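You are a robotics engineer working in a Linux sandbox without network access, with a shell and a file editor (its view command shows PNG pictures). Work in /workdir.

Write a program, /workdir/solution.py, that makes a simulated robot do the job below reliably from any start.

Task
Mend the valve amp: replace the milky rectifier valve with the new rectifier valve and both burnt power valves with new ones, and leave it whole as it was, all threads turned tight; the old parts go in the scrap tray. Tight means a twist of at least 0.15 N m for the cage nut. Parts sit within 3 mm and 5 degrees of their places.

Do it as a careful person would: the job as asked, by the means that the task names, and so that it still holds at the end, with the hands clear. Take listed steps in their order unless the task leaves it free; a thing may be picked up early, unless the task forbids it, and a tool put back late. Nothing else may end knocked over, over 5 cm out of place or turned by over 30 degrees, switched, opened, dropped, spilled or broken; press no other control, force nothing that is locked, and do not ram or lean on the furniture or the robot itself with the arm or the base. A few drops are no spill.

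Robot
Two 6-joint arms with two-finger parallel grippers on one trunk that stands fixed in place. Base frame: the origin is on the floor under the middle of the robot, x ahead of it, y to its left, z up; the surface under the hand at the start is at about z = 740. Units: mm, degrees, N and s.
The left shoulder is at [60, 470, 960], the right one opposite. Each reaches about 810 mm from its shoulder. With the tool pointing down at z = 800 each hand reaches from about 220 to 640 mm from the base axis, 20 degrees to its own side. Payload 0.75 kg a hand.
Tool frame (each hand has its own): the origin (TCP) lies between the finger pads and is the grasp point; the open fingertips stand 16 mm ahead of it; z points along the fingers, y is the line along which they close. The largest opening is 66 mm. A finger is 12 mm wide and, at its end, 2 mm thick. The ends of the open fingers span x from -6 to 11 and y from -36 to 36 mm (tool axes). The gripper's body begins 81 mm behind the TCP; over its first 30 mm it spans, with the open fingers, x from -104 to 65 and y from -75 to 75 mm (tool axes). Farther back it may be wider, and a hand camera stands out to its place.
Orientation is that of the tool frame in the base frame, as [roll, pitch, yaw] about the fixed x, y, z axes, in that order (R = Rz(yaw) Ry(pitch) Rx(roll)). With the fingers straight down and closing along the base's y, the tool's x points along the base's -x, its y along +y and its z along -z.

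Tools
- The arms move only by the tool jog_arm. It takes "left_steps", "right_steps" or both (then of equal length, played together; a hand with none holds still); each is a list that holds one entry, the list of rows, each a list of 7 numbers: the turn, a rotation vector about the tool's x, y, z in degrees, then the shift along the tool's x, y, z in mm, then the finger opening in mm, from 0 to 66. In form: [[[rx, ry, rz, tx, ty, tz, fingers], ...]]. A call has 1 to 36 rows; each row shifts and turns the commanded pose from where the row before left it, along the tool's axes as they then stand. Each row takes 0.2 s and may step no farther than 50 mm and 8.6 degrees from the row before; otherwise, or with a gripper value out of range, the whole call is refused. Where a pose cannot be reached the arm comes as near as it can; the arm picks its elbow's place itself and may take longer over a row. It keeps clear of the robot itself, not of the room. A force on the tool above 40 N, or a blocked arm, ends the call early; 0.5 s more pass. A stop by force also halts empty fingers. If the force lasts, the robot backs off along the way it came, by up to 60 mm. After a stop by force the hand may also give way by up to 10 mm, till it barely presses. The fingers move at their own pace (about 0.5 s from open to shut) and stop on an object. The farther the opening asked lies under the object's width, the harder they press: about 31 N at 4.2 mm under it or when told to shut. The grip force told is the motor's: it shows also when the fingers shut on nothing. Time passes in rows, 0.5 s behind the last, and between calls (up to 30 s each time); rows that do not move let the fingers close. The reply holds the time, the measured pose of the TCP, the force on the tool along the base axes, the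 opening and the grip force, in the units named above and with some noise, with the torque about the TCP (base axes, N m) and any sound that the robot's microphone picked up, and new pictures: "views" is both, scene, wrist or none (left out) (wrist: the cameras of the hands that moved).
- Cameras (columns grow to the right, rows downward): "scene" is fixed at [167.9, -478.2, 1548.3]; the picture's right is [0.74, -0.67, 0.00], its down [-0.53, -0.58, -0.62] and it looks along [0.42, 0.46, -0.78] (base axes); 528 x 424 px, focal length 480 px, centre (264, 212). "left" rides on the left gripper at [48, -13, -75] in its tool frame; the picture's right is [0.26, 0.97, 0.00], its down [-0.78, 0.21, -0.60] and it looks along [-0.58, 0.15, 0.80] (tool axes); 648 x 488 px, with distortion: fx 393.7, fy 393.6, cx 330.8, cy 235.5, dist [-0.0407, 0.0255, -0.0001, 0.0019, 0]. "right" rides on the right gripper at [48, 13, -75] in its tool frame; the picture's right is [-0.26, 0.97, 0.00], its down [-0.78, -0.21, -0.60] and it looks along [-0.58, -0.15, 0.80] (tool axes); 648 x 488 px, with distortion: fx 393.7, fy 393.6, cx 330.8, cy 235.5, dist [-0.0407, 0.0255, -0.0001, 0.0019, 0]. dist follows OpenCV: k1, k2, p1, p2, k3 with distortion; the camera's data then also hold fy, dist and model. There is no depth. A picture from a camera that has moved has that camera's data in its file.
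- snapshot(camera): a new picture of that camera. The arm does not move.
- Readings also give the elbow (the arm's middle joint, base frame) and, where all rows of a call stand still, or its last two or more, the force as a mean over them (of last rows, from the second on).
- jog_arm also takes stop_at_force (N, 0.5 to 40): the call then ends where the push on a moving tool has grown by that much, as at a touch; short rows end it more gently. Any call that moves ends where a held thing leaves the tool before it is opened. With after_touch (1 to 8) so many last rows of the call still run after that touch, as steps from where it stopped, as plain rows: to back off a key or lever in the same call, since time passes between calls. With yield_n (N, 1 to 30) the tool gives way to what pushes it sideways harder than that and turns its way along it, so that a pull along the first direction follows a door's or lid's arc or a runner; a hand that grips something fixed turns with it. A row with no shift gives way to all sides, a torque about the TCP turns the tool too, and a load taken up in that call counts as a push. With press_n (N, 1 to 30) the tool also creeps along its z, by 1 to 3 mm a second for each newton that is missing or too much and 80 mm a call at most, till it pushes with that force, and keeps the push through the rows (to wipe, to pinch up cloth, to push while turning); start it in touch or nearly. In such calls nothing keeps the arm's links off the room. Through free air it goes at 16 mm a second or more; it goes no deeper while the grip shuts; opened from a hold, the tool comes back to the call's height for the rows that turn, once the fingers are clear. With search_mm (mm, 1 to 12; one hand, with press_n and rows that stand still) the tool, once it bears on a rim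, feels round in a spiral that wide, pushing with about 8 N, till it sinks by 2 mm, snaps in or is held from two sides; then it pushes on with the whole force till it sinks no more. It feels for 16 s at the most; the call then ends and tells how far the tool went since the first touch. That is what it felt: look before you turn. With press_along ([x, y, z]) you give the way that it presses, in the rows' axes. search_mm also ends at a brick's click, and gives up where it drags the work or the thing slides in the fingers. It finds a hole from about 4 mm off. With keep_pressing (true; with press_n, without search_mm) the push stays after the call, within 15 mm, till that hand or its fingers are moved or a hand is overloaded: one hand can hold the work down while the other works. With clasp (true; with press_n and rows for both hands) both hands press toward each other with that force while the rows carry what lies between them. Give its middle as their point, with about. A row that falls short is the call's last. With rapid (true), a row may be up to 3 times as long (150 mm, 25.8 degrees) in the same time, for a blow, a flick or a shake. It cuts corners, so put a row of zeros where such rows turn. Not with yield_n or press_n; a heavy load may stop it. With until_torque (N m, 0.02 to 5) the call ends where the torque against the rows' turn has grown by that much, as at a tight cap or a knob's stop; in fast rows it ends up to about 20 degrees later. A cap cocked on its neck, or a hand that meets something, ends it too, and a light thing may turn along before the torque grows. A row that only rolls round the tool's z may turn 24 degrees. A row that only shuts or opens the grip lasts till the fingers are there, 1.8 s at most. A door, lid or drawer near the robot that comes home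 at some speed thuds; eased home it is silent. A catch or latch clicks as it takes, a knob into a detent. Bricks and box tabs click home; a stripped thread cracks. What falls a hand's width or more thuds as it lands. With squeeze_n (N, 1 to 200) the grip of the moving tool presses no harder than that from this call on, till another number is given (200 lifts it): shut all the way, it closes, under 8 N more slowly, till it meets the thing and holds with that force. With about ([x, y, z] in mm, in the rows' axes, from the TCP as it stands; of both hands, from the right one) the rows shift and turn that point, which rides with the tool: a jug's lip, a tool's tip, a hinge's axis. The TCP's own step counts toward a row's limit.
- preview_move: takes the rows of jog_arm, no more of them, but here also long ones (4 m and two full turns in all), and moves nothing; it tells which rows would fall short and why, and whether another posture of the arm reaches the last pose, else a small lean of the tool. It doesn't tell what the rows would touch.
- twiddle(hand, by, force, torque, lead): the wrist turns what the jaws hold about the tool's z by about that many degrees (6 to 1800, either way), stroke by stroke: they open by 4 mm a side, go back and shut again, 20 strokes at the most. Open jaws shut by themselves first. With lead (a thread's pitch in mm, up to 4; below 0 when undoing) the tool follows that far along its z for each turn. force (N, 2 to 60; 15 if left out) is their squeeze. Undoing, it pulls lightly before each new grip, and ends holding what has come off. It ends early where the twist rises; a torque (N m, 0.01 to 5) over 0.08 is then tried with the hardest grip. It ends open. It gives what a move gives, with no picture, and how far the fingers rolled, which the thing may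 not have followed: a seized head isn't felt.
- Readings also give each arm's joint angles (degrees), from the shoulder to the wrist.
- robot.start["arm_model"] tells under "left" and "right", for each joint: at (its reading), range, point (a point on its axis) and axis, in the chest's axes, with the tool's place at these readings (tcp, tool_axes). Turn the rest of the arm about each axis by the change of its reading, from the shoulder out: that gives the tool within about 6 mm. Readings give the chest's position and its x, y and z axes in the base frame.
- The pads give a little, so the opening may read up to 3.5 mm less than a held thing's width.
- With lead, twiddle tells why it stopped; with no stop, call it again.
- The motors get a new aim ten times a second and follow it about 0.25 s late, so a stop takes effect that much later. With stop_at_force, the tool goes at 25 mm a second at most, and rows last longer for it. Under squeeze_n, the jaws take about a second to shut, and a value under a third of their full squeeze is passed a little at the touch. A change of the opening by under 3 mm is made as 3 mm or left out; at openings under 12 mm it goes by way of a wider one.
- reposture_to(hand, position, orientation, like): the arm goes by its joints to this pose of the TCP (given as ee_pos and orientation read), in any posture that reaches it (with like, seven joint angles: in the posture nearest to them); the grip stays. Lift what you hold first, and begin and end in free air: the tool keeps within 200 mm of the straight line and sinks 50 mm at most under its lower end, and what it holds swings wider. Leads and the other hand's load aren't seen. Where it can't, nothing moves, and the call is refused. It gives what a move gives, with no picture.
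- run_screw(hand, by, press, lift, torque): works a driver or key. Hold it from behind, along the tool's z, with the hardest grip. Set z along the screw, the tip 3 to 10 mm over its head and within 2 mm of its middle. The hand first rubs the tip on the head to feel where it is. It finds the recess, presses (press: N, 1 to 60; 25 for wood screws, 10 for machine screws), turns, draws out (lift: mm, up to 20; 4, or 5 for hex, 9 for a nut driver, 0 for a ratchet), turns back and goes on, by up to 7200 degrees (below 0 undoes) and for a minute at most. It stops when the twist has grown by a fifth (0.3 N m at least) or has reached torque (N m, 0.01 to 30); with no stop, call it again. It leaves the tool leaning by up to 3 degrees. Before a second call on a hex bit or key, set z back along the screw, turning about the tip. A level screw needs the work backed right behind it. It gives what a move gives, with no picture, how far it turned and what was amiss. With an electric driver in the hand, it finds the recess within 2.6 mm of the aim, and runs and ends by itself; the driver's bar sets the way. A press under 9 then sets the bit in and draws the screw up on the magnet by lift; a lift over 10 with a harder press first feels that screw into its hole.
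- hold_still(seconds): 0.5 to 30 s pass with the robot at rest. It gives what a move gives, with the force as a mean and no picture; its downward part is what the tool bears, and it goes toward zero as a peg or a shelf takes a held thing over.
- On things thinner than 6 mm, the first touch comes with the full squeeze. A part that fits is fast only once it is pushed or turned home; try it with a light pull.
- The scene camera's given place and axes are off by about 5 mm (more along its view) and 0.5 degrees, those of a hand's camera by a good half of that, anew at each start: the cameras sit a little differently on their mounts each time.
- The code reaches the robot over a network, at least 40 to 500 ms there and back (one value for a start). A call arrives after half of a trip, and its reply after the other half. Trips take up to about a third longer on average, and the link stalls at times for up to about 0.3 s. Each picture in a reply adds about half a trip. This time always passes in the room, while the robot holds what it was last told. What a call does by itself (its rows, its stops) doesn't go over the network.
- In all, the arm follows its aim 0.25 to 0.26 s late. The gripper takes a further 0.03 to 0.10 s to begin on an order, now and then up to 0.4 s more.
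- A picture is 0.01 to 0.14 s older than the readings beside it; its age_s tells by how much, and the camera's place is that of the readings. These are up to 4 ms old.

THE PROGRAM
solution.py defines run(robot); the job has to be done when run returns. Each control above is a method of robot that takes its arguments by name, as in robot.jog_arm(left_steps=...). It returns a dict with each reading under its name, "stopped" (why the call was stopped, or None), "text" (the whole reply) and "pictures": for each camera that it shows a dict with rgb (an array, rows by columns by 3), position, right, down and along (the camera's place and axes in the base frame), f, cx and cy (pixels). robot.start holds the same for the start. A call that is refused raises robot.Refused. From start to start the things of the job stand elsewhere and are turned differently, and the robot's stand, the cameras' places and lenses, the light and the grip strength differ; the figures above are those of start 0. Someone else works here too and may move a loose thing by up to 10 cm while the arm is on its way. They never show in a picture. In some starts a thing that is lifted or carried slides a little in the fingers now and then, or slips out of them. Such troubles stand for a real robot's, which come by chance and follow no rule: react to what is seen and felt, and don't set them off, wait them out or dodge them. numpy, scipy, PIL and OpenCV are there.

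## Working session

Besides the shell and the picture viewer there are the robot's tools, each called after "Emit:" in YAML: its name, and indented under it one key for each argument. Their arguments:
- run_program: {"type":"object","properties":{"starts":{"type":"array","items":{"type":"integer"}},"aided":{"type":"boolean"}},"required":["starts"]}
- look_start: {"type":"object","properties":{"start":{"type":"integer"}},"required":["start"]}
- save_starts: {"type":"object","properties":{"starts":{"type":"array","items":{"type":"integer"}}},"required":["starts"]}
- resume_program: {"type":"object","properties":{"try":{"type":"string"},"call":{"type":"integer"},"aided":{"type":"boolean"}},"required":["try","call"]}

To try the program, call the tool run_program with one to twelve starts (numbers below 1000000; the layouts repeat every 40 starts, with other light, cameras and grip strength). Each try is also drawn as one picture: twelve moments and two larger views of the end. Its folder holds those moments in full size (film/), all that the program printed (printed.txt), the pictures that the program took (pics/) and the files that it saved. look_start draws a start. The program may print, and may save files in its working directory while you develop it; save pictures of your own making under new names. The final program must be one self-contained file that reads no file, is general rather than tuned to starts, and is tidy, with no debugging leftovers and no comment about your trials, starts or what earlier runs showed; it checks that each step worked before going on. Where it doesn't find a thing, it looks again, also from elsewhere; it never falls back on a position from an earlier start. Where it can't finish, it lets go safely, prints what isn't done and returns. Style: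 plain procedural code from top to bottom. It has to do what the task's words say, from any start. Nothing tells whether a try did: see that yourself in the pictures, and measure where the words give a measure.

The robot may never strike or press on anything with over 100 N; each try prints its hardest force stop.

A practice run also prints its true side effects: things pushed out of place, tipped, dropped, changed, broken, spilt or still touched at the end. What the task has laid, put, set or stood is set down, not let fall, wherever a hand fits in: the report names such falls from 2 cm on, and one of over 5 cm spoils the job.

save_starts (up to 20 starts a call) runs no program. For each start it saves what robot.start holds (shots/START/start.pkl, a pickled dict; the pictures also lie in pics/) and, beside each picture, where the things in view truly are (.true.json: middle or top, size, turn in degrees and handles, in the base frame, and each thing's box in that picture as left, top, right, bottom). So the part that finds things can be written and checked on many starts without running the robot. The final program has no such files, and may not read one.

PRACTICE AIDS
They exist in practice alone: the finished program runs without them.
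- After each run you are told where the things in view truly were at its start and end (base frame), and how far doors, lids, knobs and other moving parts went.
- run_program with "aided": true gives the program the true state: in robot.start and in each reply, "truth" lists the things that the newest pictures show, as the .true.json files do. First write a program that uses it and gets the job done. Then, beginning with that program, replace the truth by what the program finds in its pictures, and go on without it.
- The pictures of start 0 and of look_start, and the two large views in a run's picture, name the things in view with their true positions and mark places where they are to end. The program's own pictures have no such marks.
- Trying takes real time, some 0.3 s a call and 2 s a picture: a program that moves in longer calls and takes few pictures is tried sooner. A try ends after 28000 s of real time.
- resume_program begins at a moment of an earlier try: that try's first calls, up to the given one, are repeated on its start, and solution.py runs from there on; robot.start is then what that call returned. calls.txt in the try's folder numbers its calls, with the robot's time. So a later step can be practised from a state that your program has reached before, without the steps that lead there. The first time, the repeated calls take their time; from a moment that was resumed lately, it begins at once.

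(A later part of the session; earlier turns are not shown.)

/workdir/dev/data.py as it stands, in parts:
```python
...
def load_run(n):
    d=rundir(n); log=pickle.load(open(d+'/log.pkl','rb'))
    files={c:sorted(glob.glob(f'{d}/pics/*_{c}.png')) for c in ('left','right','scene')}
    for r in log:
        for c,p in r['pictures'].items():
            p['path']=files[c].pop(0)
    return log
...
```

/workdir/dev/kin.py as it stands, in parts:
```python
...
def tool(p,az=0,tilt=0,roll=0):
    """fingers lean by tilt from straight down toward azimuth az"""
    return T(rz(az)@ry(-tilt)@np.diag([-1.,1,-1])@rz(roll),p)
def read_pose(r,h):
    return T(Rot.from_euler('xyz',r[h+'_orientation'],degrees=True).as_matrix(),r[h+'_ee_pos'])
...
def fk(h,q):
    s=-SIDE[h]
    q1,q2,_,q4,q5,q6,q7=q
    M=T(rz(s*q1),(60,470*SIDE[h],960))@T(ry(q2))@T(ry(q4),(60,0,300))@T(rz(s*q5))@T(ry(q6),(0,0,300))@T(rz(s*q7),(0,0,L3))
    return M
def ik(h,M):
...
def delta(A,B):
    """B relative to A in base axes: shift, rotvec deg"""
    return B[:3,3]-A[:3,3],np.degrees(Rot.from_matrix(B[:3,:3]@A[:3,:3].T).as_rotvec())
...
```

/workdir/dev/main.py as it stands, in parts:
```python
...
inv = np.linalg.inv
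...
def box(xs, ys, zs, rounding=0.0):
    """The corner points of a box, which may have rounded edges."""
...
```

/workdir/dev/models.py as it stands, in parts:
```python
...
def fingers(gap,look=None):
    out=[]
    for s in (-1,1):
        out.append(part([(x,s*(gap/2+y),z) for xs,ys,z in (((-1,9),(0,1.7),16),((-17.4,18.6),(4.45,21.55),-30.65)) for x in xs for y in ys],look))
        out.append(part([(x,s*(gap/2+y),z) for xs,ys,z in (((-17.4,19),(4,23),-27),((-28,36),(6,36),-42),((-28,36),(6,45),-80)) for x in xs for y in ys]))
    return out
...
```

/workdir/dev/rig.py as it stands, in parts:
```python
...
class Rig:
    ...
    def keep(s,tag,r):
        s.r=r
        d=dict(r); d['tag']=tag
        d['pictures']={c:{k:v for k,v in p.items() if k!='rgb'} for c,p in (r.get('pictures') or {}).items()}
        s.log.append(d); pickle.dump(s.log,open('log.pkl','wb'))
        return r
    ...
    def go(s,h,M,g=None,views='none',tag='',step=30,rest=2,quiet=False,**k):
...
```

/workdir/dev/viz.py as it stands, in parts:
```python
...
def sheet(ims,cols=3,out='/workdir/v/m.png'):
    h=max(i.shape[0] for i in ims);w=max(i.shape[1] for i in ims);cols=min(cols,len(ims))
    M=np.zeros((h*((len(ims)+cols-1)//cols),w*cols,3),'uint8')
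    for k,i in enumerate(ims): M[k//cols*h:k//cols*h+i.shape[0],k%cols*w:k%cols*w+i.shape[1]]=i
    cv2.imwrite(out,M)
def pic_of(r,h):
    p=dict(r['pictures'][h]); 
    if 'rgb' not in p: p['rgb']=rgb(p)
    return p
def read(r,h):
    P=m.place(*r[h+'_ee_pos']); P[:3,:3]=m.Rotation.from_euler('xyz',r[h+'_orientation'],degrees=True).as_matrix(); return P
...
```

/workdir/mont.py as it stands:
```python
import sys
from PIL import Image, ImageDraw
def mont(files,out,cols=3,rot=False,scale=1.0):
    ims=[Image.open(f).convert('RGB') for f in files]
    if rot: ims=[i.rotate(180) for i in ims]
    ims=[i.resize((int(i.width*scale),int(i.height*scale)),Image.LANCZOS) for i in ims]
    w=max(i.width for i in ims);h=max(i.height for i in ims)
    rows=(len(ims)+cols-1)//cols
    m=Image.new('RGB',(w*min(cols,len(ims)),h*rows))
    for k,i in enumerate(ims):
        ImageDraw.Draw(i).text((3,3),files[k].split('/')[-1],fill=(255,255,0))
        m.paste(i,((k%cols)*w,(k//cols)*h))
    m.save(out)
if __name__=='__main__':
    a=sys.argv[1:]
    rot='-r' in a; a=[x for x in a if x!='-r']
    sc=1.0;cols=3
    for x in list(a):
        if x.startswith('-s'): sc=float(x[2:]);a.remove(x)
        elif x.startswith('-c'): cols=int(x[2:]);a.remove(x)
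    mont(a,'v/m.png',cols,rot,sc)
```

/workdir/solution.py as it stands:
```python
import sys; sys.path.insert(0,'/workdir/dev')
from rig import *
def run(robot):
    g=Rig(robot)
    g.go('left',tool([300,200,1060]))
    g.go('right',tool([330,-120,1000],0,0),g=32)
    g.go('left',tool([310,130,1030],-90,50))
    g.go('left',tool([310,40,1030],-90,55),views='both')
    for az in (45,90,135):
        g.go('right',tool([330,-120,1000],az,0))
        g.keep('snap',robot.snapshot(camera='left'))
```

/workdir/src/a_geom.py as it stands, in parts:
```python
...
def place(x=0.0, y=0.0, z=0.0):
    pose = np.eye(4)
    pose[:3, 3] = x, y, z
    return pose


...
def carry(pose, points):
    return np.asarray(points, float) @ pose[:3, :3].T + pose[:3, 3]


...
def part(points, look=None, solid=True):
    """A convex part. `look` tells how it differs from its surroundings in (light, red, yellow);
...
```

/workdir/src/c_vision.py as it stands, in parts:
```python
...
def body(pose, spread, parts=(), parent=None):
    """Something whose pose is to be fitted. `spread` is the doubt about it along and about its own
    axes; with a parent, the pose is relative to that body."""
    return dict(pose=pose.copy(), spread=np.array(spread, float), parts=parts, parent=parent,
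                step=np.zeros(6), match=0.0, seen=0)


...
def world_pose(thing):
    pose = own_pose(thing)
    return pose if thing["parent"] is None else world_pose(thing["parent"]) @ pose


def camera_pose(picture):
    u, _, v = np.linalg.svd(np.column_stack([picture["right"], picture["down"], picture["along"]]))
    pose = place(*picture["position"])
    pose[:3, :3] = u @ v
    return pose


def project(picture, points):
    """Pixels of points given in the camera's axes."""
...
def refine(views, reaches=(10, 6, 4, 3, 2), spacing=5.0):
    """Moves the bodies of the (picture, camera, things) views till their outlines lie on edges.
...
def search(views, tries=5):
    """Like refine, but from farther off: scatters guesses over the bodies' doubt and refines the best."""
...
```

View /workdir/v/m.png

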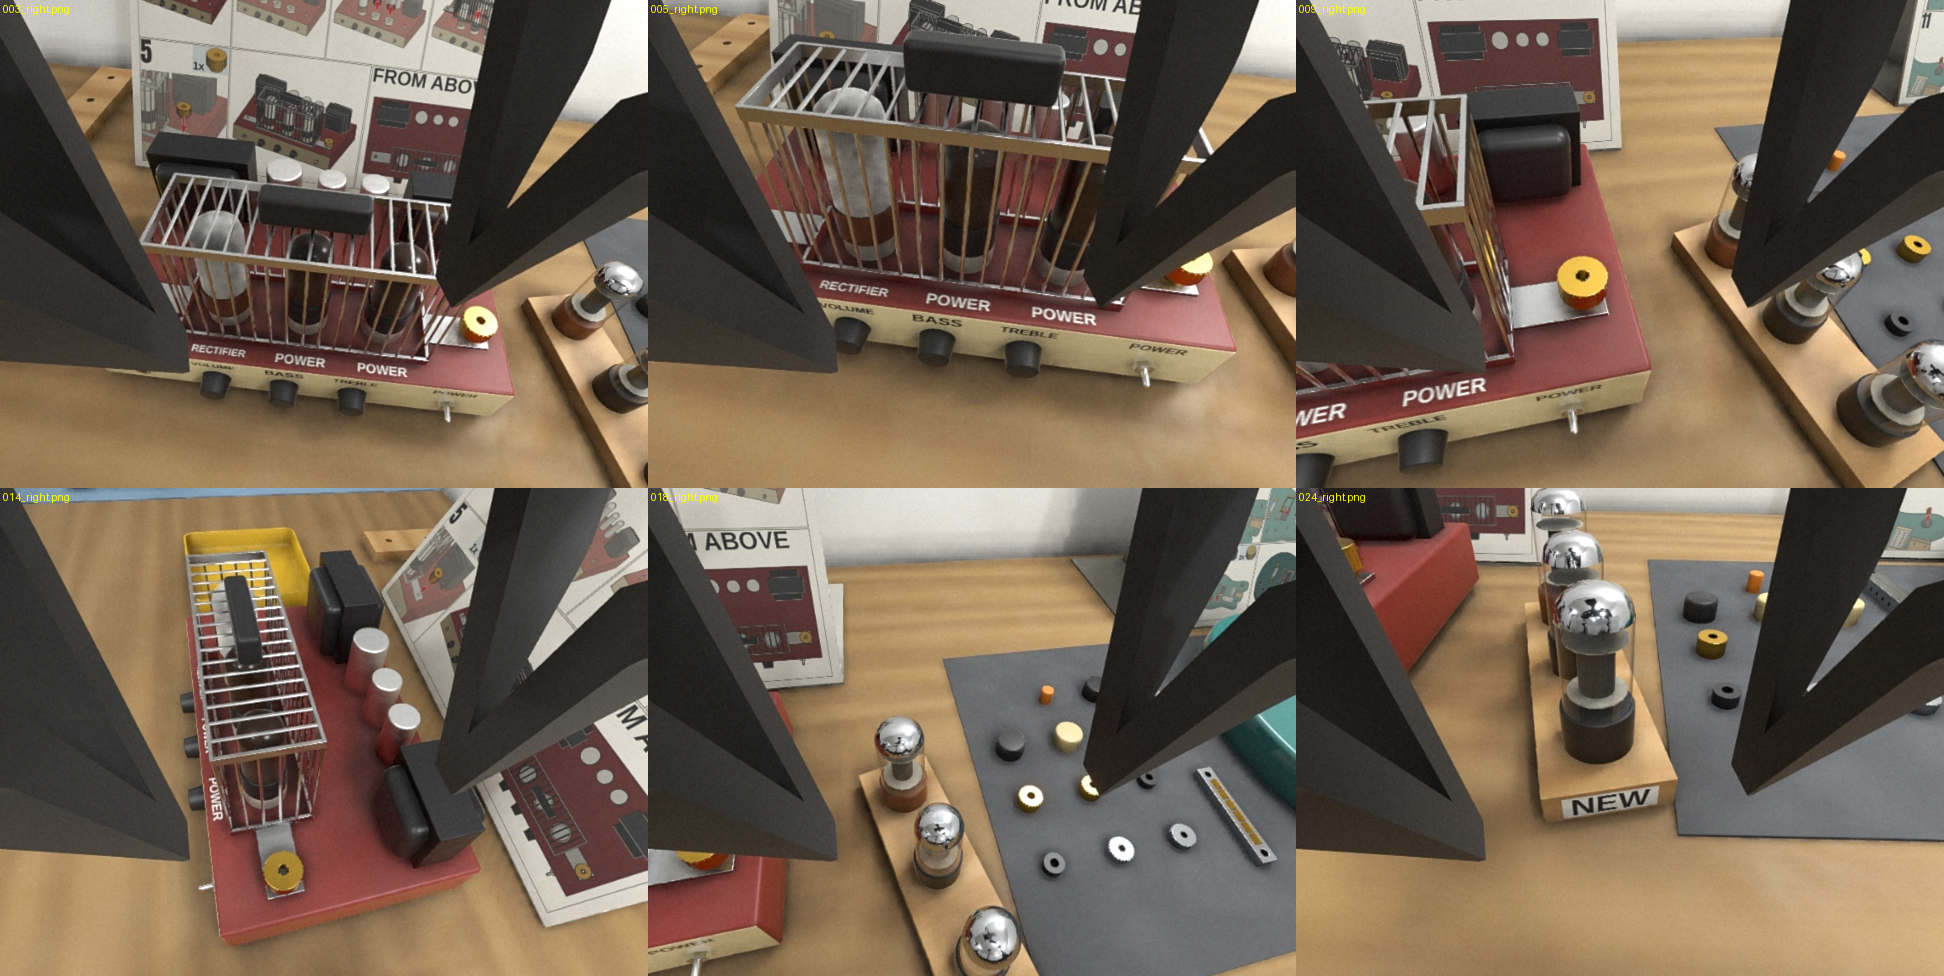

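```bash
cd /workdir; cat runs/006_start0/solution.py; head -c 5000 runs/006_start0/printed.txt; python3 - <<'E'
import pickle
log=pickle.load(open('/workdir/runs/006_start0/log.pkl','rb'))
print(len(log)); print(log[5].keys()); print(log[5]['text'])
E
```

```text
import sys; sys.path.insert(0,'/workdir/dev')
from rig import *
def run(robot):
    g=Rig(robot); out=[]
    g.go('left',tool([300,300,1060]),quiet=True)
    R='right'
    for M0 in (tool([501,-50,980],44,28),tool([450,-300,900],20,0)):
        g.go(R,M0,quiet=True)
        q0=ik(R,M0)[0]
        for k in [0,1,2,1,.5,0,-.5,-1,-1.5,-2,-1.5,-1,-.5,0,.5,1,1.5,2,-2,2,0]:
            q=q0+k*np.array([.6,1.2,0,-1,1,1,1.])
            r=g.go(R,fk(R,q),quiet=True,rest=4)
            qm=ik(R,read_pose(r,R))[0]
            tau=jac(R,qm).T@np.r_[r[R+'_mean force'],r[R+'_wrist_torque']]
            np.set_printoptions(precision=2)
            print(k,np.delete(qm-q0,2),np.delete(q-qm,2),tau)
0 [-0.04 -0.52  0.22  0.14  0.41 -0.1 ] [ 0.04  0.52 -0.22 -0.14 -0.41  0.1 ] [ 0.09  0.04  0.94 -0.01  0.85  0.  ]
1 [ 0.31  0.7  -0.79  1.05  1.27  0.81] [ 0.29  0.5  -0.21 -0.05 -0.27  0.19] [ 0.02  0.64  1.72 -0.05  1.19 -0.03]
2 [ 0.88  1.83 -1.55  2.28  2.04  1.37] [ 0.32  0.57 -0.45 -0.28 -0.04  0.63] [-0.    0.61  1.61 -0.06  1.11 -0.03]
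1 [ 0.76  1.86 -1.51  1.02  1.62  1.34] [-0.16 -0.66  0.51 -0.02 -0.62 -0.34] [ 0.17 -0.53 -0.8   0.11 -0.45  0.04]
0.5 [ 0.43  1.78 -0.85  0.79  0.77  0.43] [-0.13 -1.18  0.35 -0.29 -0.27  0.07] [ 0.13 -0.54 -1.25  0.05 -0.83  0.  ]
0 [ 0.17  1.82 -0.2   0.32  0.18  0.07] [-0.17 -1.82  0.2  -0.32 -0.18 -0.07] [ 0.2   0.1  -1.05  0.1  -0.88  0.03]
-0.5 [-0.23  1.39  0.29 -0.14 -0.28 -0.32] [-0.07 -1.99  0.21 -0.36 -0.22 -0.18] [-0.07  0.14 -1.13  0.02 -1.02  0.  ]
-1 [-0.56  0.73  0.71 -0.83 -0.67 -1.13] [-0.04 -1.93  0.29 -0.17 -0.33  0.13] [-0.06 -0.14 -1.66 -0.02 -1.29  0.02]
-1.5 [-0.77  0.4   0.87 -1.25 -0.82 -1.34] [-0.13 -2.2   0.63 -0.25 -0.68 -0.16] [ 0.03  0.02 -1.39  0.04 -1.16  0.02]
-2 [-1.09 -0.28  1.52 -2.01 -1.67 -1.71] [-0.11 -2.12  0.48  0.01 -0.33 -0.29] [-0.06 -0.09 -1.42  0.02 -1.14  0.03]
-1.5 [-1.05 -0.37  1.53 -1.38 -1.23 -1.59] [ 0.15 -1.43 -0.03 -0.12 -0.27  0.09] [ 0.13  0.94  0.66  0.01  0.14 -0.03]
-1 [-0.69 -0.37  1.39 -1.02 -1.17 -1.21] [ 0.09 -0.83 -0.39  0.02  0.17  0.21] [-0.05  0.55  0.37 -0.06  0.06 -0.03]
-0.5 [-0.24 -0.36  0.24 -0.82  0.01 -0.13] [-0.06 -0.24  0.26  0.32 -0.51 -0.37] [0.01 0.57 1.11 0.05 0.72 0.01]
0 [-0.12 -0.29 -0.16  0.13  0.46 -0.08] [ 0.12  0.29  0.16 -0.13 -0.46  0.08] [-0.16  0.14  0.8  -0.07  0.64 -0.02]
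0.5 [ 0.13  0.22 -0.51  0.46  0.79  0.15] [ 0.17  0.38  0.01  0.04 -0.29  0.35] [-0.16  0.61  1.68 -0.11  1.17 -0.03]
1 [ 0.46  0.91 -1.18  1.07  1.37  0.58] [ 0.14  0.29  0.18 -0.07 -0.37  0.42] [-0.15  0.6   1.6  -0.11  1.12 -0.01]
1.5 [ 0.8   1.46 -1.37  1.36  1.56  1.56] [ 0.1   0.34 -0.13  0.14 -0.06 -0.06] [-0.03  0.45  1.25 -0.04  0.88  0.01]
2 [ 0.97  1.96 -1.79  2.24  2.04  1.65] [ 0.23  0.44 -0.21 -0.24 -0.04  0.35] [ 0.13  0.77  1.73 -0.02  1.17 -0.03]
-2 [-0.97 -0.54  1.99 -1.97 -1.77 -1.62] [-0.23 -1.86  0.01 -0.03 -0.23 -0.38] [ 0.08 -0.01 -1.49  0.01 -1.18  0.02]
2 [ 1.23  2.14 -2.31  1.76  2.38  2.14] [-0.03  0.26  0.31  0.24 -0.38 -0.14] [-0.04  0.46  1.59 -0.06  1.18 -0.  ]
0 [ 0.04  2.28 -1.37  0.22  1.09  0.28] [-0.04 -2.28  1.37 -0.22 -1.09 -0.28] [ 0.03 -0.26 -1.48  0.07 -1.13  0.05]
0 [ 0.07  1.88 -0.64  0.74 -0.08 -0.44] [-0.07 -1.88  0.64 -0.74  0.08  0.44] [ 0.1   0.15 -1.23  0.07 -0.94  0.04]
1 [ 0.53  1.8  -0.92  1.05  0.94  0.9 ] [ 0.07 -0.6  -0.08 -0.05  0.06  0.1 ] [ 0.05  0.48  0.65 -0.03  0.17 -0.02]
2 [ 0.94  2.01 -2.05  2.5   2.03  1.28] [ 0.26  0.39  0.05 -0.5  -0.03  0.72] [-0.12  0.06  0.98 -0.05  0.62  0.03]
1 [ 0.62  2.02 -1.72  1.6   1.58  0.89] [-0.02 -0.82  0.72 -0.6  -0.58  0.11] [ 0.05 -0.18 -0.82  0.08 -0.44  0.02]
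0.5 [ 0.41  1.96 -0.77  1.02  0.55  0.39] [-0.11 -1.36  0.27 -0.52 -0.05  0.11] [ 0.    0.03 -1.17  0.04 -0.81  0.04]
0 [ 0.05  1.6  -0.29  0.75  0.05 -0.36] [-0.05 -1.6   0.29 -0.75 -0.05  0.36] [ 0.06  0.07 -1.3   0.06 -0.89  0.01]
-0.5 [-0.31  1.23  0.02  0.38 -0.26 -1.07] [ 0.01 -1.83  0.48 -0.88 -0.24  0.57] [-0.02 -0.03 -1.42  0.01 -0.95  0.02]
-1 [-0.53  0.49  0.65 -0.32 -0.83 -1.1 ] [-0.07 -1.69  0.35 -0.68 -0.17  0.1 ] [-0.04  0.   -1.31  0.01 -0.84  0.01]
-1.5 [-1.02 -0.26  1.34 -0.79 -1.46 -1.97] [ 0.12 -1.54  0.16 -0.71 -0.04  0.47] [-0.05  0.1  -1.26 -0.   -0.84 -0.  ]
-2 [-1.22 -0.8   1.75 -1.13 -2.03 -2.52] [ 0.02 -1.6   0.25 -0.87  0.03  0.52] [ 0.06  0.06 -1.34  0.03 -0.84 -0.01]
-1.5 [-1.07 -0.83  1.54 -1.02 -1.38 -1.92] [ 0.17 -0.97 -0.04 -0.48 -0.12  0.42] [-0.04  0.67  0.67 -0.07  0.09 -0.03]
-1 [-0.65 -0.85  1.25 -0.36 -1.08 -1.39] [ 0.05 -0.35 -0.25 -0.64  0.08  0.39] [0.03 0.52 1.04 0.03 0.42 0.05]
-0.5 [-0.54 -0.84  0.74  0.07 -0.7  -0.97] [ 0.24  0.24 -0.24 -0.57  0.2   0.47] [-0.13  0.4   1.26 -0.13  0.61 -0.04]
0 [-0.1  -0.35  0.06  0.42 -0.04 -0.17] [ 0.1   0.35 -0.06 -0.42  0.04  0.17] [-0.13  0.23  1.26 -0.08  0.68  0.01]
0.5 [ 0.05  0.15 -0.33  1.    0.32 -0.16] [ 0.25  0.45 -0.17 -0.5   0.18  0.66] [-0.05  0.19  1.09 -0.07  0.62 -0.03]
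1 [ 0.42  0.86 -0.93  1.4   1.08  0.56] [ 0.18  0.34 -0.07 -0.4  -0.08  0.44] [ 0.07  0.24  1.29 -0.03  0.72 -0.01]
1.5 [ 0.59  1.3  -1.21  2.11  1.35  0.95] [ 0.31  0.5  -0.29 -0.61  0.15  0.55] [-0.12  0.29  1.28 -0.12  0.71 -0.  ]
2 [ 0.96  2.12 -1.99  2.44  2.16  1.72] [ 0.24  0.28 -0.01 -0.44 -0.16  0.28] [-0.08  0.3   1.27 -0.06  0.7   0.02]
-2 [-1.32 -0.98  1.89 -1.35 -1.9  -2.41] [ 0.12 -1.42  0.11 -0.65 -0.1   0.41] [ 0.17  0.14 -1.26  0.05 -0.88 -0.03]
2 [ 1.05  1.52 -1.28  2.4   1.66  1.52] [ 0.15  0.88 -0.72 -0.4   0.34  0.48] [ 0.06  0.34  1.3  -0.05  0.69 -0.04]
0 [ 0.13  1.56 -0.48  0.87  0.37 -0.33] [-0.13 -1.56  0.48 -0.87 -0.37  0.33] [ 0.   -0.03 -1.21  0.   -0.75  0.02]
46
dict_keys(['stopped', 'text', 't', 'left_ee_pos', 'left_orientation', 'left_wrist_force', 'left_mean force', 'left_wrist_torque', 'left_finger_gap', 'left_finger_force', 'left_joint angles', 'left_elbow', 'right_ee_pos', 'right_orientation', 'right_wrist_force', 'right_mean force', 'right_wrist_torque', 'right_finger_gap', 'right_finger_force', 'right_joint angles', 'right_elbow', "right joints allow a turn about the tool's z of", 'chest position', 'chest axes', 'pictures', 'tag'])
t: 11.4
left_ee_pos: [301.0, 299.1, 1056.7]
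left_orientation: [179.9, -0.5, -179.9]
left_wrist_force: [1.8, -1.4, 0.7]
left_mean force: [2.08, -1.59, 0.7]
left_wrist_torque: [0.04, 0.02, 0.02]
left_finger_gap: 66.1
left_finger_force: 0.0
left_joint angles: [35.2, -11.8, 0.0, 103.6, 0.2, 88.7, 35.3]
left_elbow: [57.8, 471.8, 1266.2]
right_ee_pos: [489.3, -38.7, 968.0]
right_orientation: [176.8, 25.6, -137.9]
right_wrist_force: [-4.1, -3.9, -1.2]
right_mean force: [-4.28, -4.35, -1.25]
right_wrist_torque: [0.05, -0.09, 0.02]
right_finger_gap: 66.1
right_finger_force: 0.2
right_joint angles: [44.4, 35.5, 0.0, 58.7, 2.5, 60.2, 0.8]
right_elbow: [219.0, -314.1, 1169.9]
right joints allow a turn about the tool's z of: [170.0, -170.0]
chest position: [0.0, 0.1, 960.0]
chest axes: [[1.0, 0.0, 0.0], [0.0, 1.0, 0.0], [0.0, 0.0, 1.0]]
```

```bash
cd /workdir; cat > solution.py <<'E'
import sys; sys.path.insert(0,'/workdir/dev')
from rig import *
def run(robot):
    g=Rig(robot)
    g.go('left',tool([300,300,1060]),quiet=True)
    R='right'
    M0=tool([501,-50,980],70,30)
    g.go(R,M0,quiet=True)
    q0=ik(R,M0)[0]
    np.set_printoptions(precision=2)
    def show(tag,r):
        M=read_pose(r,R);qm=ik(R,M)[0]
        print(tag,np.delete(qm-q0,2),*delta(M0,M),r.get(R+'_mean force'))
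    for i in range(5): show('zero',g.go(R,M0,quiet=True,rest=3))
    for i in range(3): show('hold',g.keep('',robot.hold_still(seconds=3)))
    for i in range(1,13):
        q=q0+i*.1*np.array([1,1,0,-1,1,1,1.])
        show('tiny',g.go(R,fk(R,q),quiet=True,rest=3))
    for i in range(6):
        g.go(R,fk(R,q0-2*np.array([1,2,0,-1,1,1,1.])),quiet=True,rest=0)
        show('back',g.go(R,fk(R,q),quiet=True,rest=3))
    for i in range(6):
        A=fk(R,q0-2*np.array([1,2,0,-1,1,1,1.]));B=fk(R,q)
        rows=g.rows(R,B,A,66)+[[0,0,0,0,0,0,66]]*2+g.rows(R,A,B,66,step=8)+[[0,0,0,0,0,0,66]]*3
        show('loop',g.keep('',robot.jog_arm(right_steps=[rows],views='none')))
E
```

```text
(no output)
```

Emit:
run_program:
  starts: [0]

```text
start 0: the program ran to its end; ended at 90 s after 40 calls; force stops 0; side effects: none; picture: runs/009_start0/film.png
truly, at the start (base frame, mm): valve cage middle [501.0, -50.0, 854.0], turned -90.0 degrees; new rectifier valve middle [547.0, -287.0, 789.0], turned -77.0 degrees; new power valve middle [484.0, -302.0, 785.0], turned -77.0 degrees; new power valve middle [422.0, -316.0, 785.0], turned -77.0 degrees; cage nut middle [501.0, -174.0, 806.0], turned -90.0 degrees; milky rectifier valve middle [501.0, 7.0, 841.0], turned -90.0 degrees; burnt power valve middle [501.0, -50.0, 837.0], turned -90.0 degrees; burnt power valve middle [501.0, -107.0, 837.0], turned -90.0 degrees; scrap tray top [537.0, 230.0, 744.0], turned -90.0 degrees; valve holder middle [484.0, -302.0, 748.0], turned -77.0 degrees; valve amplifier middle [540.0, -50.0, 800.0], turned -90.0 degrees
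truly, at the end (base frame, mm): valve cage middle [501.0, -50.0, 854.0], turned -90.0 degrees; new rectifier valve middle [547.0, -287.0, 789.0], turned -77.0 degrees; new power valve middle [484.0, -302.0, 785.0], turned -77.0 degrees; new power valve middle [422.0, -316.0, 785.0], turned -77.0 degrees; cage nut middle [501.0, -174.0, 806.0], turned -90.0 degrees; milky rectifier valve middle [501.0, 7.0, 841.0], turned -90.0 degrees; burnt power valve middle [501.0, -50.0, 837.0], turned -90.0 degrees; burnt power valve middle [501.0, -107.0, 837.0], turned -90.0 degrees; scrap tray top [537.0, 230.0, 744.0], turned -90.0 degrees; valve amplifier middle [540.0, -50.0, 800.0], turned -90.0 degrees; leaflet middle [795.0, -37.0, 873.0], turned -92.0 degrees; valve holder middle [484.0, -302.0, 748.0], turned -77.0 degrees; scrap tray middle [537.0, 230.0, 755.0], turned -90.0 degrees; power plug middle [310.0, 515.0, 746.0], turned 80.0 degrees; power plug middle [310.0, 555.0, 746.0], turned -60.0 degrees; power lead middle [409.0, 535.0, 743.0]
.12  0.15  0.07] [-0.9 -2.6  2.7] [ 0.06  0.16 -0.2 ] [-1.53, -1.25, 0.26]
tiny [-0.13 -0.65  0.67  0.22 -0.   -0.05] [-1.4 -2.   2.6] [ 0.15  0.13 -0.1 ] [-3.18, -2.99, -0.52]
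tiny [-0.02 -0.51  0.3   0.14  0.18  0.14] [-1.5 -0.9  3.2] [ 0.15  0.13 -0.1 ] [-4.93, -3.93, -1.1]
tiny [ 0.1  -0.46  0.25  0.17  0.21  0.24] [-2.4  0.2  3.1] [ 0.18  0.21 -0.05] [-1.83, -2.02, 0.07]
tiny [ 0.12 -0.28  0.14  0.52  0.23  0.24] [-2.9  1.4  2.2] [ 0.4   0.5  -0.05] [-4.6, -3.83, -1.1]
tiny [ 0.31 -0.25  0.19  0.54  0.15  0.37] [-4.2  2.9  1.6] [0.43 0.58 0.  ] [-3.75, -3.11, -0.67]
tiny [ 0.55  0.27 -0.72  0.19  0.84  1.03] [-4.8  4.9  1. ] [ 0.11  0.88 -0.1 ] [-4.81, -4.05, -1.46]
tiny [ 0.56  0.27 -0.72  0.6   0.83  1.01] [-5.6  5.9  1.3] [ 0.42  1.14 -0.1 ] [-1.94, -1.75, 0.18]
tiny [ 0.67  0.29 -0.74  0.65  0.86  1.09] [-6.5  6.8  1.3] [ 0.45  1.22 -0.05] [-1.88, -1.76, 0.13]
tiny [ 0.85  0.44 -0.92  0.6   0.87  1.19] [-7.3  8.5  0.9] [0.45 1.22 0.05] [-0.08, -0.47, 0.93]
tiny [ 0.83  0.74 -1.24  1.08  1.42  1.05] [-8.7  9.3 -0.5] [0.48 1.86 0.3 ] [-3.79, -3.38, -0.43]
tiny [ 0.96  0.75 -1.24  1.03  1.37  1.18] [-9.4 10.2 -0.6] [0.48 1.86 0.3 ] [-2.48, -2.09, -0.26]
tiny [ 1.11  0.76 -1.23  1.06  1.37  1.29] [-10.6  11.4  -0.7] [0.51 1.94 0.35] [-2.1, -2.02, -0.01]
back [ 1.17  0.52 -0.65  1.22  1.11  1.26] [-12.2  11.4  -1.5] [0.57 2.1  0.35] [-2.54, -2.12, -0.33]
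back [ 1.18  0.73 -1.33  0.76  1.44  1.53] [-10.5  11.3  -0.1] [0.35 1.81 0.25] [-4.25, -3.27, -1.28]
back [ 1.2   0.77 -1.31  1.04  1.54  1.4 ] [-11.5  11.9  -0.6] [0.44 2.06 0.39] [-3.44, -2.63, -0.56]
back [ 1.11  0.67 -0.92  1.03  1.24  1.25] [-11.   10.9  -1.7] [0.41 1.97 0.34] [-4.07, -3.55, -0.62]
back [ 1.27  0.6  -0.81  0.95  1.26  1.5 ] [-12.4  11.6  -1.8] [0.35 2.09 0.29] [-4.73, -4.05, -1.05]
back [ 0.97  0.56 -0.68  1.23  1.35  1.01] [-11.3   9.6  -2.1] [0.38 2.17 0.44] [-4.22, -3.25, -1.05]
loop [ 1.08  0.8  -1.05  1.09  1.27  1.28] [-10.6  11.   -2.2] [0.45 2.06 0.29] [-4.5, -4.14, -1.06]
loop [ 1.12  0.69 -1.03  1.04  1.47  1.28] [-11.4  10.8  -1.4] [0.35 2.09 0.39] [-4.79, -4.27, -1.28]
loop [ 1.01  0.96 -1.41  1.07  1.6   1.21] [-10.   10.7  -1.9] [0.35 2.09 0.39] [-4.77, -3.64, -1.16]
loop [ 1.13  0.47 -0.78  0.93  1.12  1.41] [-11.1  10.7  -0.4] [0.48 1.86 0.2 ] [-3.2, -2.81, -0.16]
loop [ 1.05  0.67 -1.01  1.25  1.35  1.2 ] [-11.   10.9  -1. ] [0.57 2.1  0.35] [-4.7, -3.93, -1.24]
loop [ 1.13  0.71 -1.04  1.    1.31  0.96] [-11.   11.1  -1.5] [0.35 1.81 0.65] [-4.54, -3.99, -1.41]
```

```bash
cd /workdir; head -9 runs/009_start0/printed.txt
```

```text
zero [-0.12 -0.95  0.87  0.07  0.25  0.06] [-2.5 -3.2  3.9] [-0.03  0.2  -0.1 ] [-4.26, -3.1, -0.69]
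zero [-0.13 -0.98  0.99  0.16  0.09 -0.02] [-2.4 -3.1  3.7] [ 0.06  0.16 -0.1 ] [-3.8, -2.85, -0.48]
zero [-0.14 -0.92  0.89  0.15  0.13 -0.01] [-2.2 -3.   3.7] [ 0.06  0.16 -0.1 ] [-3.13, -2.55, -0.4]
zero [-0.15 -0.88  0.82  0.15  0.16 -0.02] [-2.  -3.   3.7] [ 0.06  0.16 -0.1 ] [-2.85, -2.39, -0.28]
zero [-0.16 -0.83  0.73  0.15  0.2  -0.01] [-1.8 -2.9  3.7] [ 0.06  0.16 -0.1 ] [-2.64, -1.93, -0.16]
hold [-0.17 -0.75  0.63  0.15  0.22 -0.02] [-1.5 -2.8  3.5] [ 0.06  0.16 -0.1 ] [-2.04, -1.67, -0.07]
hold [-0.2  -0.63  0.52  0.16  0.22 -0.05] [-1.  -2.7  3. ] [ 0.06  0.16 -0.1 ] [-1.84, -1.39, 0.14]
hold [-0.18 -0.61  0.54  0.12  0.15  0.07] [-0.9 -2.6  2.7] [ 0.06  0.16 -0.2 ] [-1.53, -1.25, 0.26]
tiny [-0.13 -0.65  0.67  0.22 -0.   -0.05] [-1.4 -2.   2.6] [ 0.15  0.13 -0.1 ] [-3.18, -2.99, -0.52]
```

```bash
cd /workdir
python3 - <<'E'
import pickle,numpy as np
d=pickle.load(open('/workdir/dev/dims.pkl','rb'))
print({k:round(v,1) for k,v in d.items()})
s=pickle.load(open('/workdir/shots/0/start.pkl','rb'))
print(s.keys()); print(s['arm_model']['right'])
print({k:v for k,v in s['pictures']['right'].items() if k!='rgb'})
for i in range(0,40,5):
    s=pickle.load(open(f'/workdir/shots/{i}/start.pkl','rb')); print(s['chest position'],s['pictures']['scene']['position'],s['pictures']['scene']['f'])
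E
python3 mont.py -r -c2 runs/008_start0/pics/0{0[1-9],1[0-9]}_left.png 2>&1 | tail -1; ls runs/008_start0/pics; cat runs/008_start0/solution.py
```

```text
{'xf': -44, 'xb': np.float64(135.4), 'hy': 150, 'zb': np.float64(8.5), 'top': 54, 'rr': 2, 'pf': np.float64(-43.8), 'phy': np.float64(148.6), 'pz0': np.float64(9.6), 'pz1': np.float64(52.8), 't1x0': np.float64(87.0), 't1x1': np.float64(117.0), 't1y0': np.float64(65.7), 't1y1': np.float64(137.9), 't1z': np.float64(120.0), 't2x0': np.float64(87.2), 't2x1': np.float64(117.0), 't2y0': np.float64(-138.1), 't2y1': np.float64(-72.2), 't2z': np.float64(109.3), 'b1x': np.float64(73.5), 'b1y0': np.float64(66.1), 'b1y1': np.float64(129.6), 'b1z0': np.float64(55.1), 'b1z1': np.float64(113.1), 'b2x': np.float64(74.2), 'b2y0': np.float64(-129.8), 'b2y1': np.float64(-79.9), 'b2z0': np.float64(54.1), 'b2z1': np.float64(102.1), 'br': 8, 'c1x': np.float64(103.9), 'c1y': np.float64(31.8), 'c1z': np.float64(105.3), 'c1r': np.float64(14.8), 'c2x': np.float64(104.0), 'c2y': np.float64(-8.1), 'c2z': np.float64(101.2), 'c2r': np.float64(11.8), 'c3x': np.float64(103.9), 'c3y': np.float64(-44.2), 'c3z': np.float64(101.4), 'c3r': np.float64(11.7), 'sr': 14, 'sz': 68, 'kz': np.float64(26.3), 'ky0': np.float64(10.0), 'ky': np.float64(50.0), 'kr': np.float64(10.7), 'kr2': np.float64(8.5), 'kx': np.float64(-58.0), 'gx': np.float64(29.1), 'gy': np.float64(88.1), 'gz': np.float64(100.2), 'gz0': 96, 'hx': np.float64(6.7), 'hy_': np.float64(29.8), 'hz0': np.float64(100.1), 'hz1': np.float64(113.9), 'hr': 3, 'tw': np.float64(12.0), 'tl': 135, 'tz': np.float64(2.8), 'nr': 12, 'nz0': np.float64(2.0), 'nz1': 18, 'nc': 8, 'nh': np.float64(3.2), 'pr': 3, 'pz': 70, 'pbr': 16, 'pbz': np.float64(32.4), 'pgr': np.float64(12.9), 'rbr': 17.5, 'rbz': np.float64(32.6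), 'rgr': np.float64(16.3), 'por': np.float64(7.4), 'poz0': np.float64(39.8), 'poz1': np.float64(59.4), 'pdz': np.float64(62.3), 'ror': np.float64(7.4), 'roz0': np.float64(40.1), 'roz1': np.float64(56.2), 'rdz': np.float64(73.0), 'hl': 94, 'hw': 28, 'hh': 16, 'hs': 64}
dict_keys(['stopped', 'text', 't', 'left_ee_pos', 'left_orientation', 'left_wrist_force', 'left_wrist_torque', 'left_finger_gap', 'left_finger_force', 'left_joint angles', 'left_elbow', 'right_ee_pos', 'right_orientation', 'right_wrist_force', 'right_wrist_torque', 'right_finger_gap', 'right_finger_force', 'right_joint angles', 'right_elbow', 'chest position', 'chest axes', 'pictures', 'arm_model'])
{'at': [50.16, 8.16, 0.0, 70.13, 0.18, 102.32, 50.07], 'range': [[-175.0, 175.0], [-104.0, 70.0], [0.0, 0.0], [2.0, 178.0], [-175.0, 175.0], [-105.0, 126.0], [-175.0, 175.0]], 'point': [[60.0, -470.0, -48.1], [60.0, -470.0, 0.0], [60.0, -470.0, 0.0], [125.0, -392.1, 288.5], [250.5, -241.7, 329.1], [313.2, -166.5, 349.4], [312.3, -167.2, 244.7]], 'axis': [[0.0, 0.0, 1.0], [-0.7678, 0.6407, 0.0], [0.0, 0.0, 0.0], [-0.7678, 0.6407, 0.0], [0.6274, 0.7518, 0.2029], [-0.7682, 0.6402, 0.003], [-0.0091, -0.0062, -0.9999]], 'slides': [False, False, False, False, False, False, False], 'tcp': [311.5, -167.8, 149.7], 'tool_axes': [[-1.0, -0.0013, 0.0083], [-0.0014, 1.0, -0.0062], [-0.0083, -0.0062, -0.9999]]}
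{'position': array([ 263.4, -155.1, 1185.1]), 'right': array([ 0.2547,  0.967 , -0.0082]), 'down': array([ 0.7816, -0.2009,  0.5906]), 'along': array([ 0.5694, -0.1569, -0.807 ]), 'f': 393.7, 'cx': 330.8, 'cy': 235.5, 'fy': 393.6, 'dist': array([-0.0407,  0.0255, -0.0001,  0.0019,  0.    ]), 'model': 'radial', 'age_s': 0.017}
[0.0, 0.1, 960.0] [ 167.9 -478.2 1548.3] 479.5
[-0.0, 0.2, 959.9] [ 225.  -498.9 1536.4] 507.3
[0.1, -0.1, 960.0] [ 407.6 -689.4 1427.2] 500.4
[0.1, 0.1, 960.0] [ 230.3 -643.3 1386. ] 525.0
[0.1, -0.0, 959.9] [ 294.4 -478.9 1595.6] 453.4
[-0.1, 0.0, 960.2] [  80.4 -703.1 1805. ] 582.5
[0.1, -0.0, 960.0] [ 354.1 -560.1 1535.6] 505.8
[0.2, 0.0, 960.1] [ 112.6 -980.2 1529.9] 582.5
000_left.json
000_left.png
000_right.json
000_right.png
000_scene.json
000_scene.png
005_left.json
005_left.png
005_scene.json
005_scene.png
007_left.json
007_left.png
010_left.json
010_left.png
012_left.json
012_left.png
import sys; sys.path.insert(0,'/workdir/dev')
from rig import *
def run(robot):
    g=Rig(robot)
    g.go('left',tool([300,200,1060]))
    g.go('right',tool([330,-120,1000],0,0),g=32)
    g.go('left',tool([310,130,1030],-90,50))
    g.go('left',tool([310,40,1030],-90,55),views='both')
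    for az in (45,90,135):
        g.go('right',tool([330,-120,1000],az,0))
        g.keep('snap',robot.snapshot(camera='left'))
```

```bash
cd /workdir; python3 mont.py -r -c2 -s1.4 runs/008_start0/pics/0{05,07,10,12}_left.png
```

```text
(no output)
```

View /workdir/v/m.png

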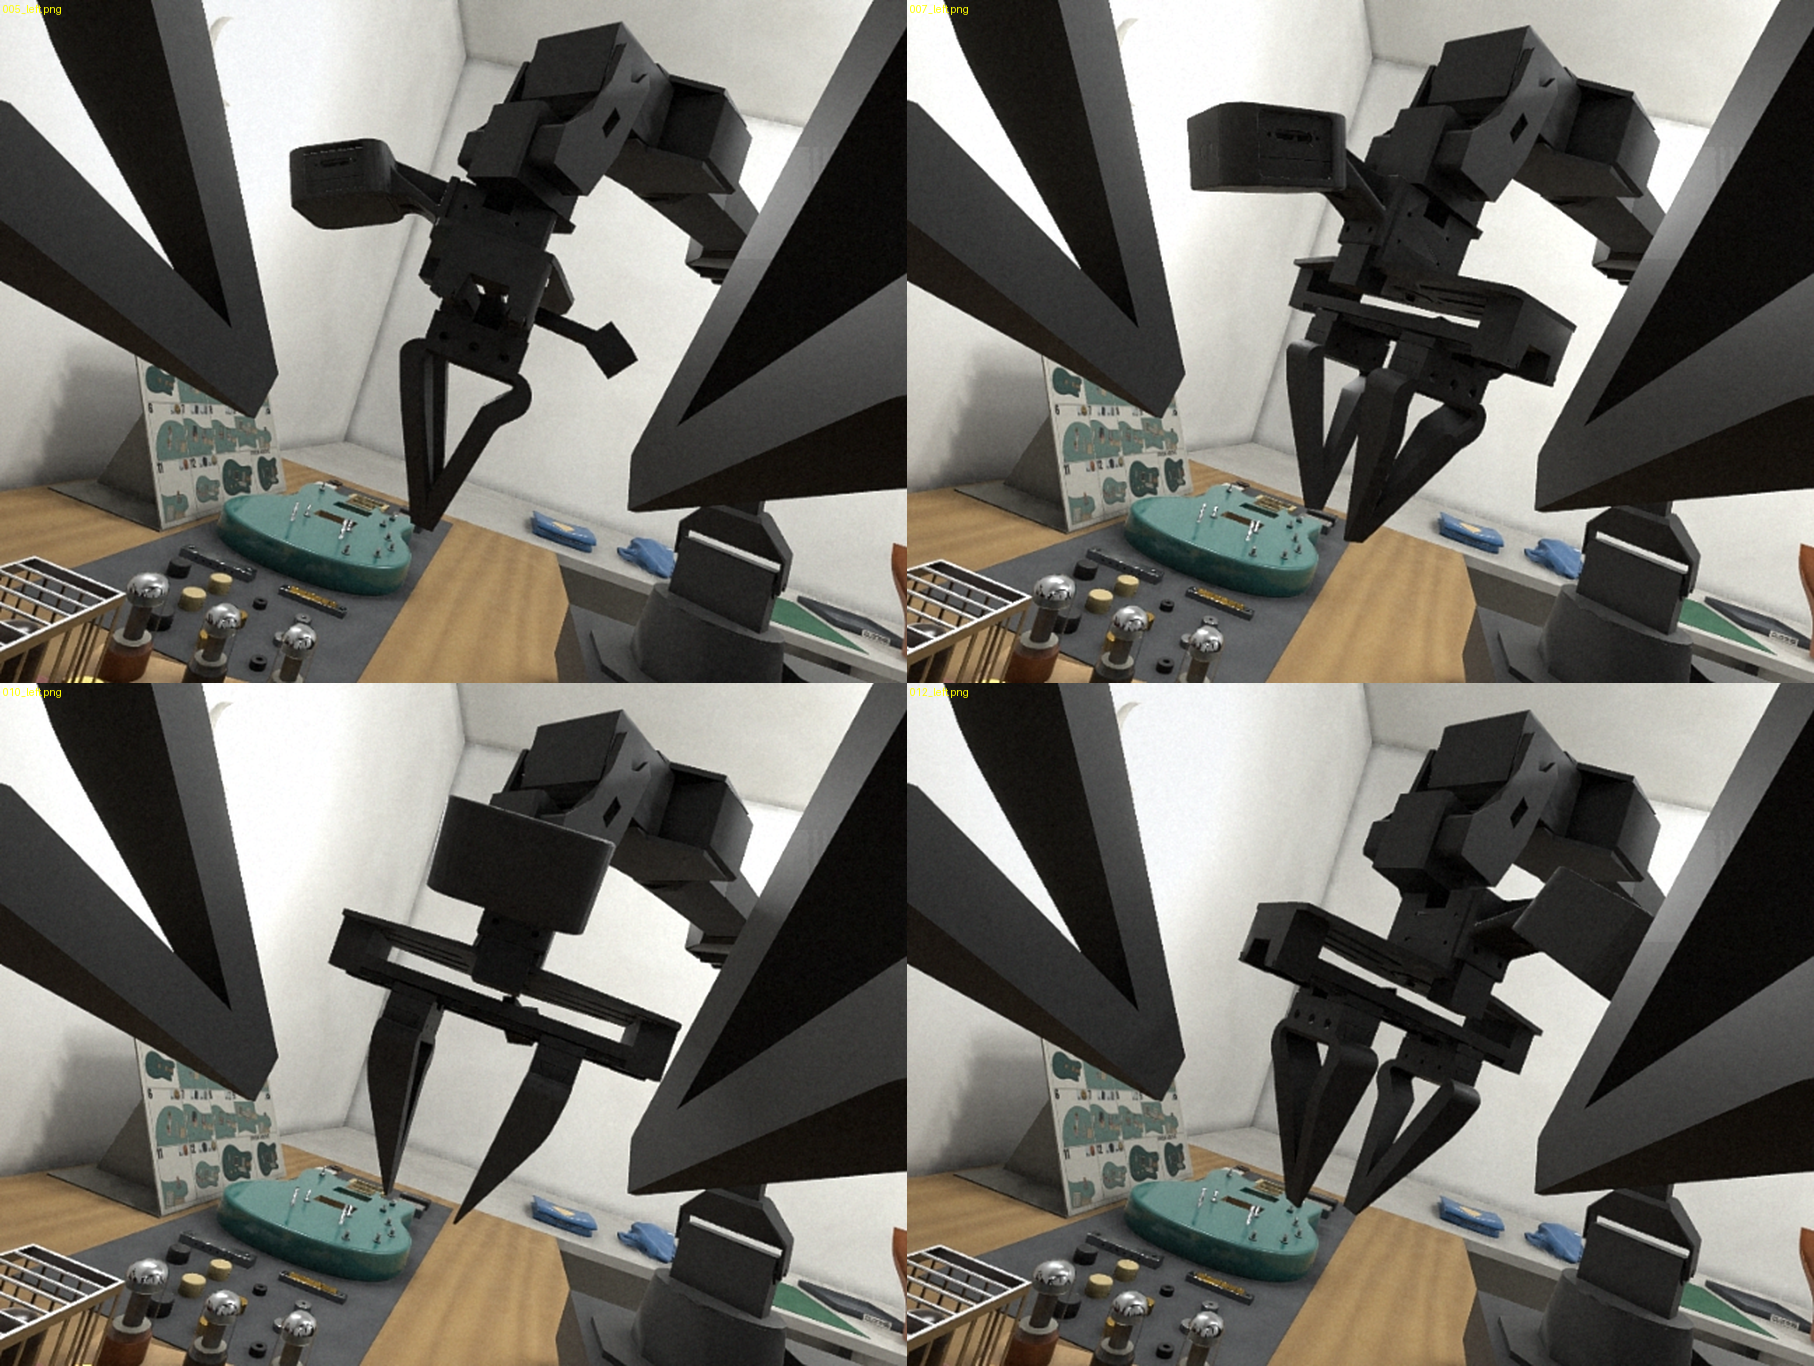

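```bash
cd /workdir/dev; cat > hull.py <<'E'
from models import *
log=load_run(8)
R=[r for r in log if 'left' in r['pictures']][1:]
views=[];Z=np.zeros(6)
cam=m.body(m.camera_pose(pic_of(R[0],'left')),Z)
err=m.body(m.place(*R[0]['right_ee_pos']),[10,10,10,4,4,4])
F=[fingers(32,(-1,0,0))[i] for i in (0,2)]
rail=[part(box((-20,20),(-75,75),(-105,-81)),(-1,0,0))]
for r in R:
    p=pic_of(r,'left');print(r['right_finger_gap'])
    h=m.body(m.inv(err['pose'])@read(r,'right'),[.7,.7,.7,.3,.3,.3],F+rail,parent=err)
    views.append((p,m.body(m.camera_pose(p),Z),[h]))
m.search(views,8);print(err['step'],[v[2][0]['match'] for v in views])
for v in views: v[2][0]['parts']=F
m.refine(views,(4,3,2));print(err['step'],[v[2][0]['match'] for v in views])
ims=[]
for k,(ax,off) in ((0,(0,30)),(2,(1,0))):
    p,c,(h,)=views[k]; M=m.inv(m.world_pose(c))@m.world_pose(h)
    a=np.arange(-120,100,.25);z=np.arange(-190,30,.25)
    A,Zz=np.meshgrid(a,z);P=np.zeros(A.shape+(3,));P[...,ax]=A;P[...,2]=Zz
    if ax==0: P[...,1]=np.sign(m.inv(M)[1,3])*off*(Zz>-81)
    im=cv2.remap(((p['rgb'][...,::-1]/255.)**.5*255).astype('uint8'),m.project(p,m.carry(M,P)).astype('float32'),None,cv2.INTER_CUBIC)
    for t in range(-120,100,10):
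        x=(t+120)*4;cv2.line(im,(x,0),(x,880),(0,255,255) if t%50==0 else (0,120,0),1);cv2.putText(im,str(t),(x+1,10),0,.35,(0,0,255))
    for t in range(-190,30,10):
        y=(t+190)*4;cv2.line(im,(0,y),(880,y),(0,255,255) if t%50==0 else (0,120,0),1);cv2.putText(im,str(t),(0,y-1),0,.35,(0,0,255))
    ims.append(im);print(m.inv(M)[:3,3])
sheet(ims,2)
E
python3 hull.py
```

```text
31.8Traceback (most recent call last):
  File "/workdir/dev/hull.py", line 10, in <module>
    p=pic_of(r,'left');print(r['right_finger_gap'])
                             ~^^^^^^^^^^^^^^^^^^^^
KeyError: 'right_finger_gap'
```

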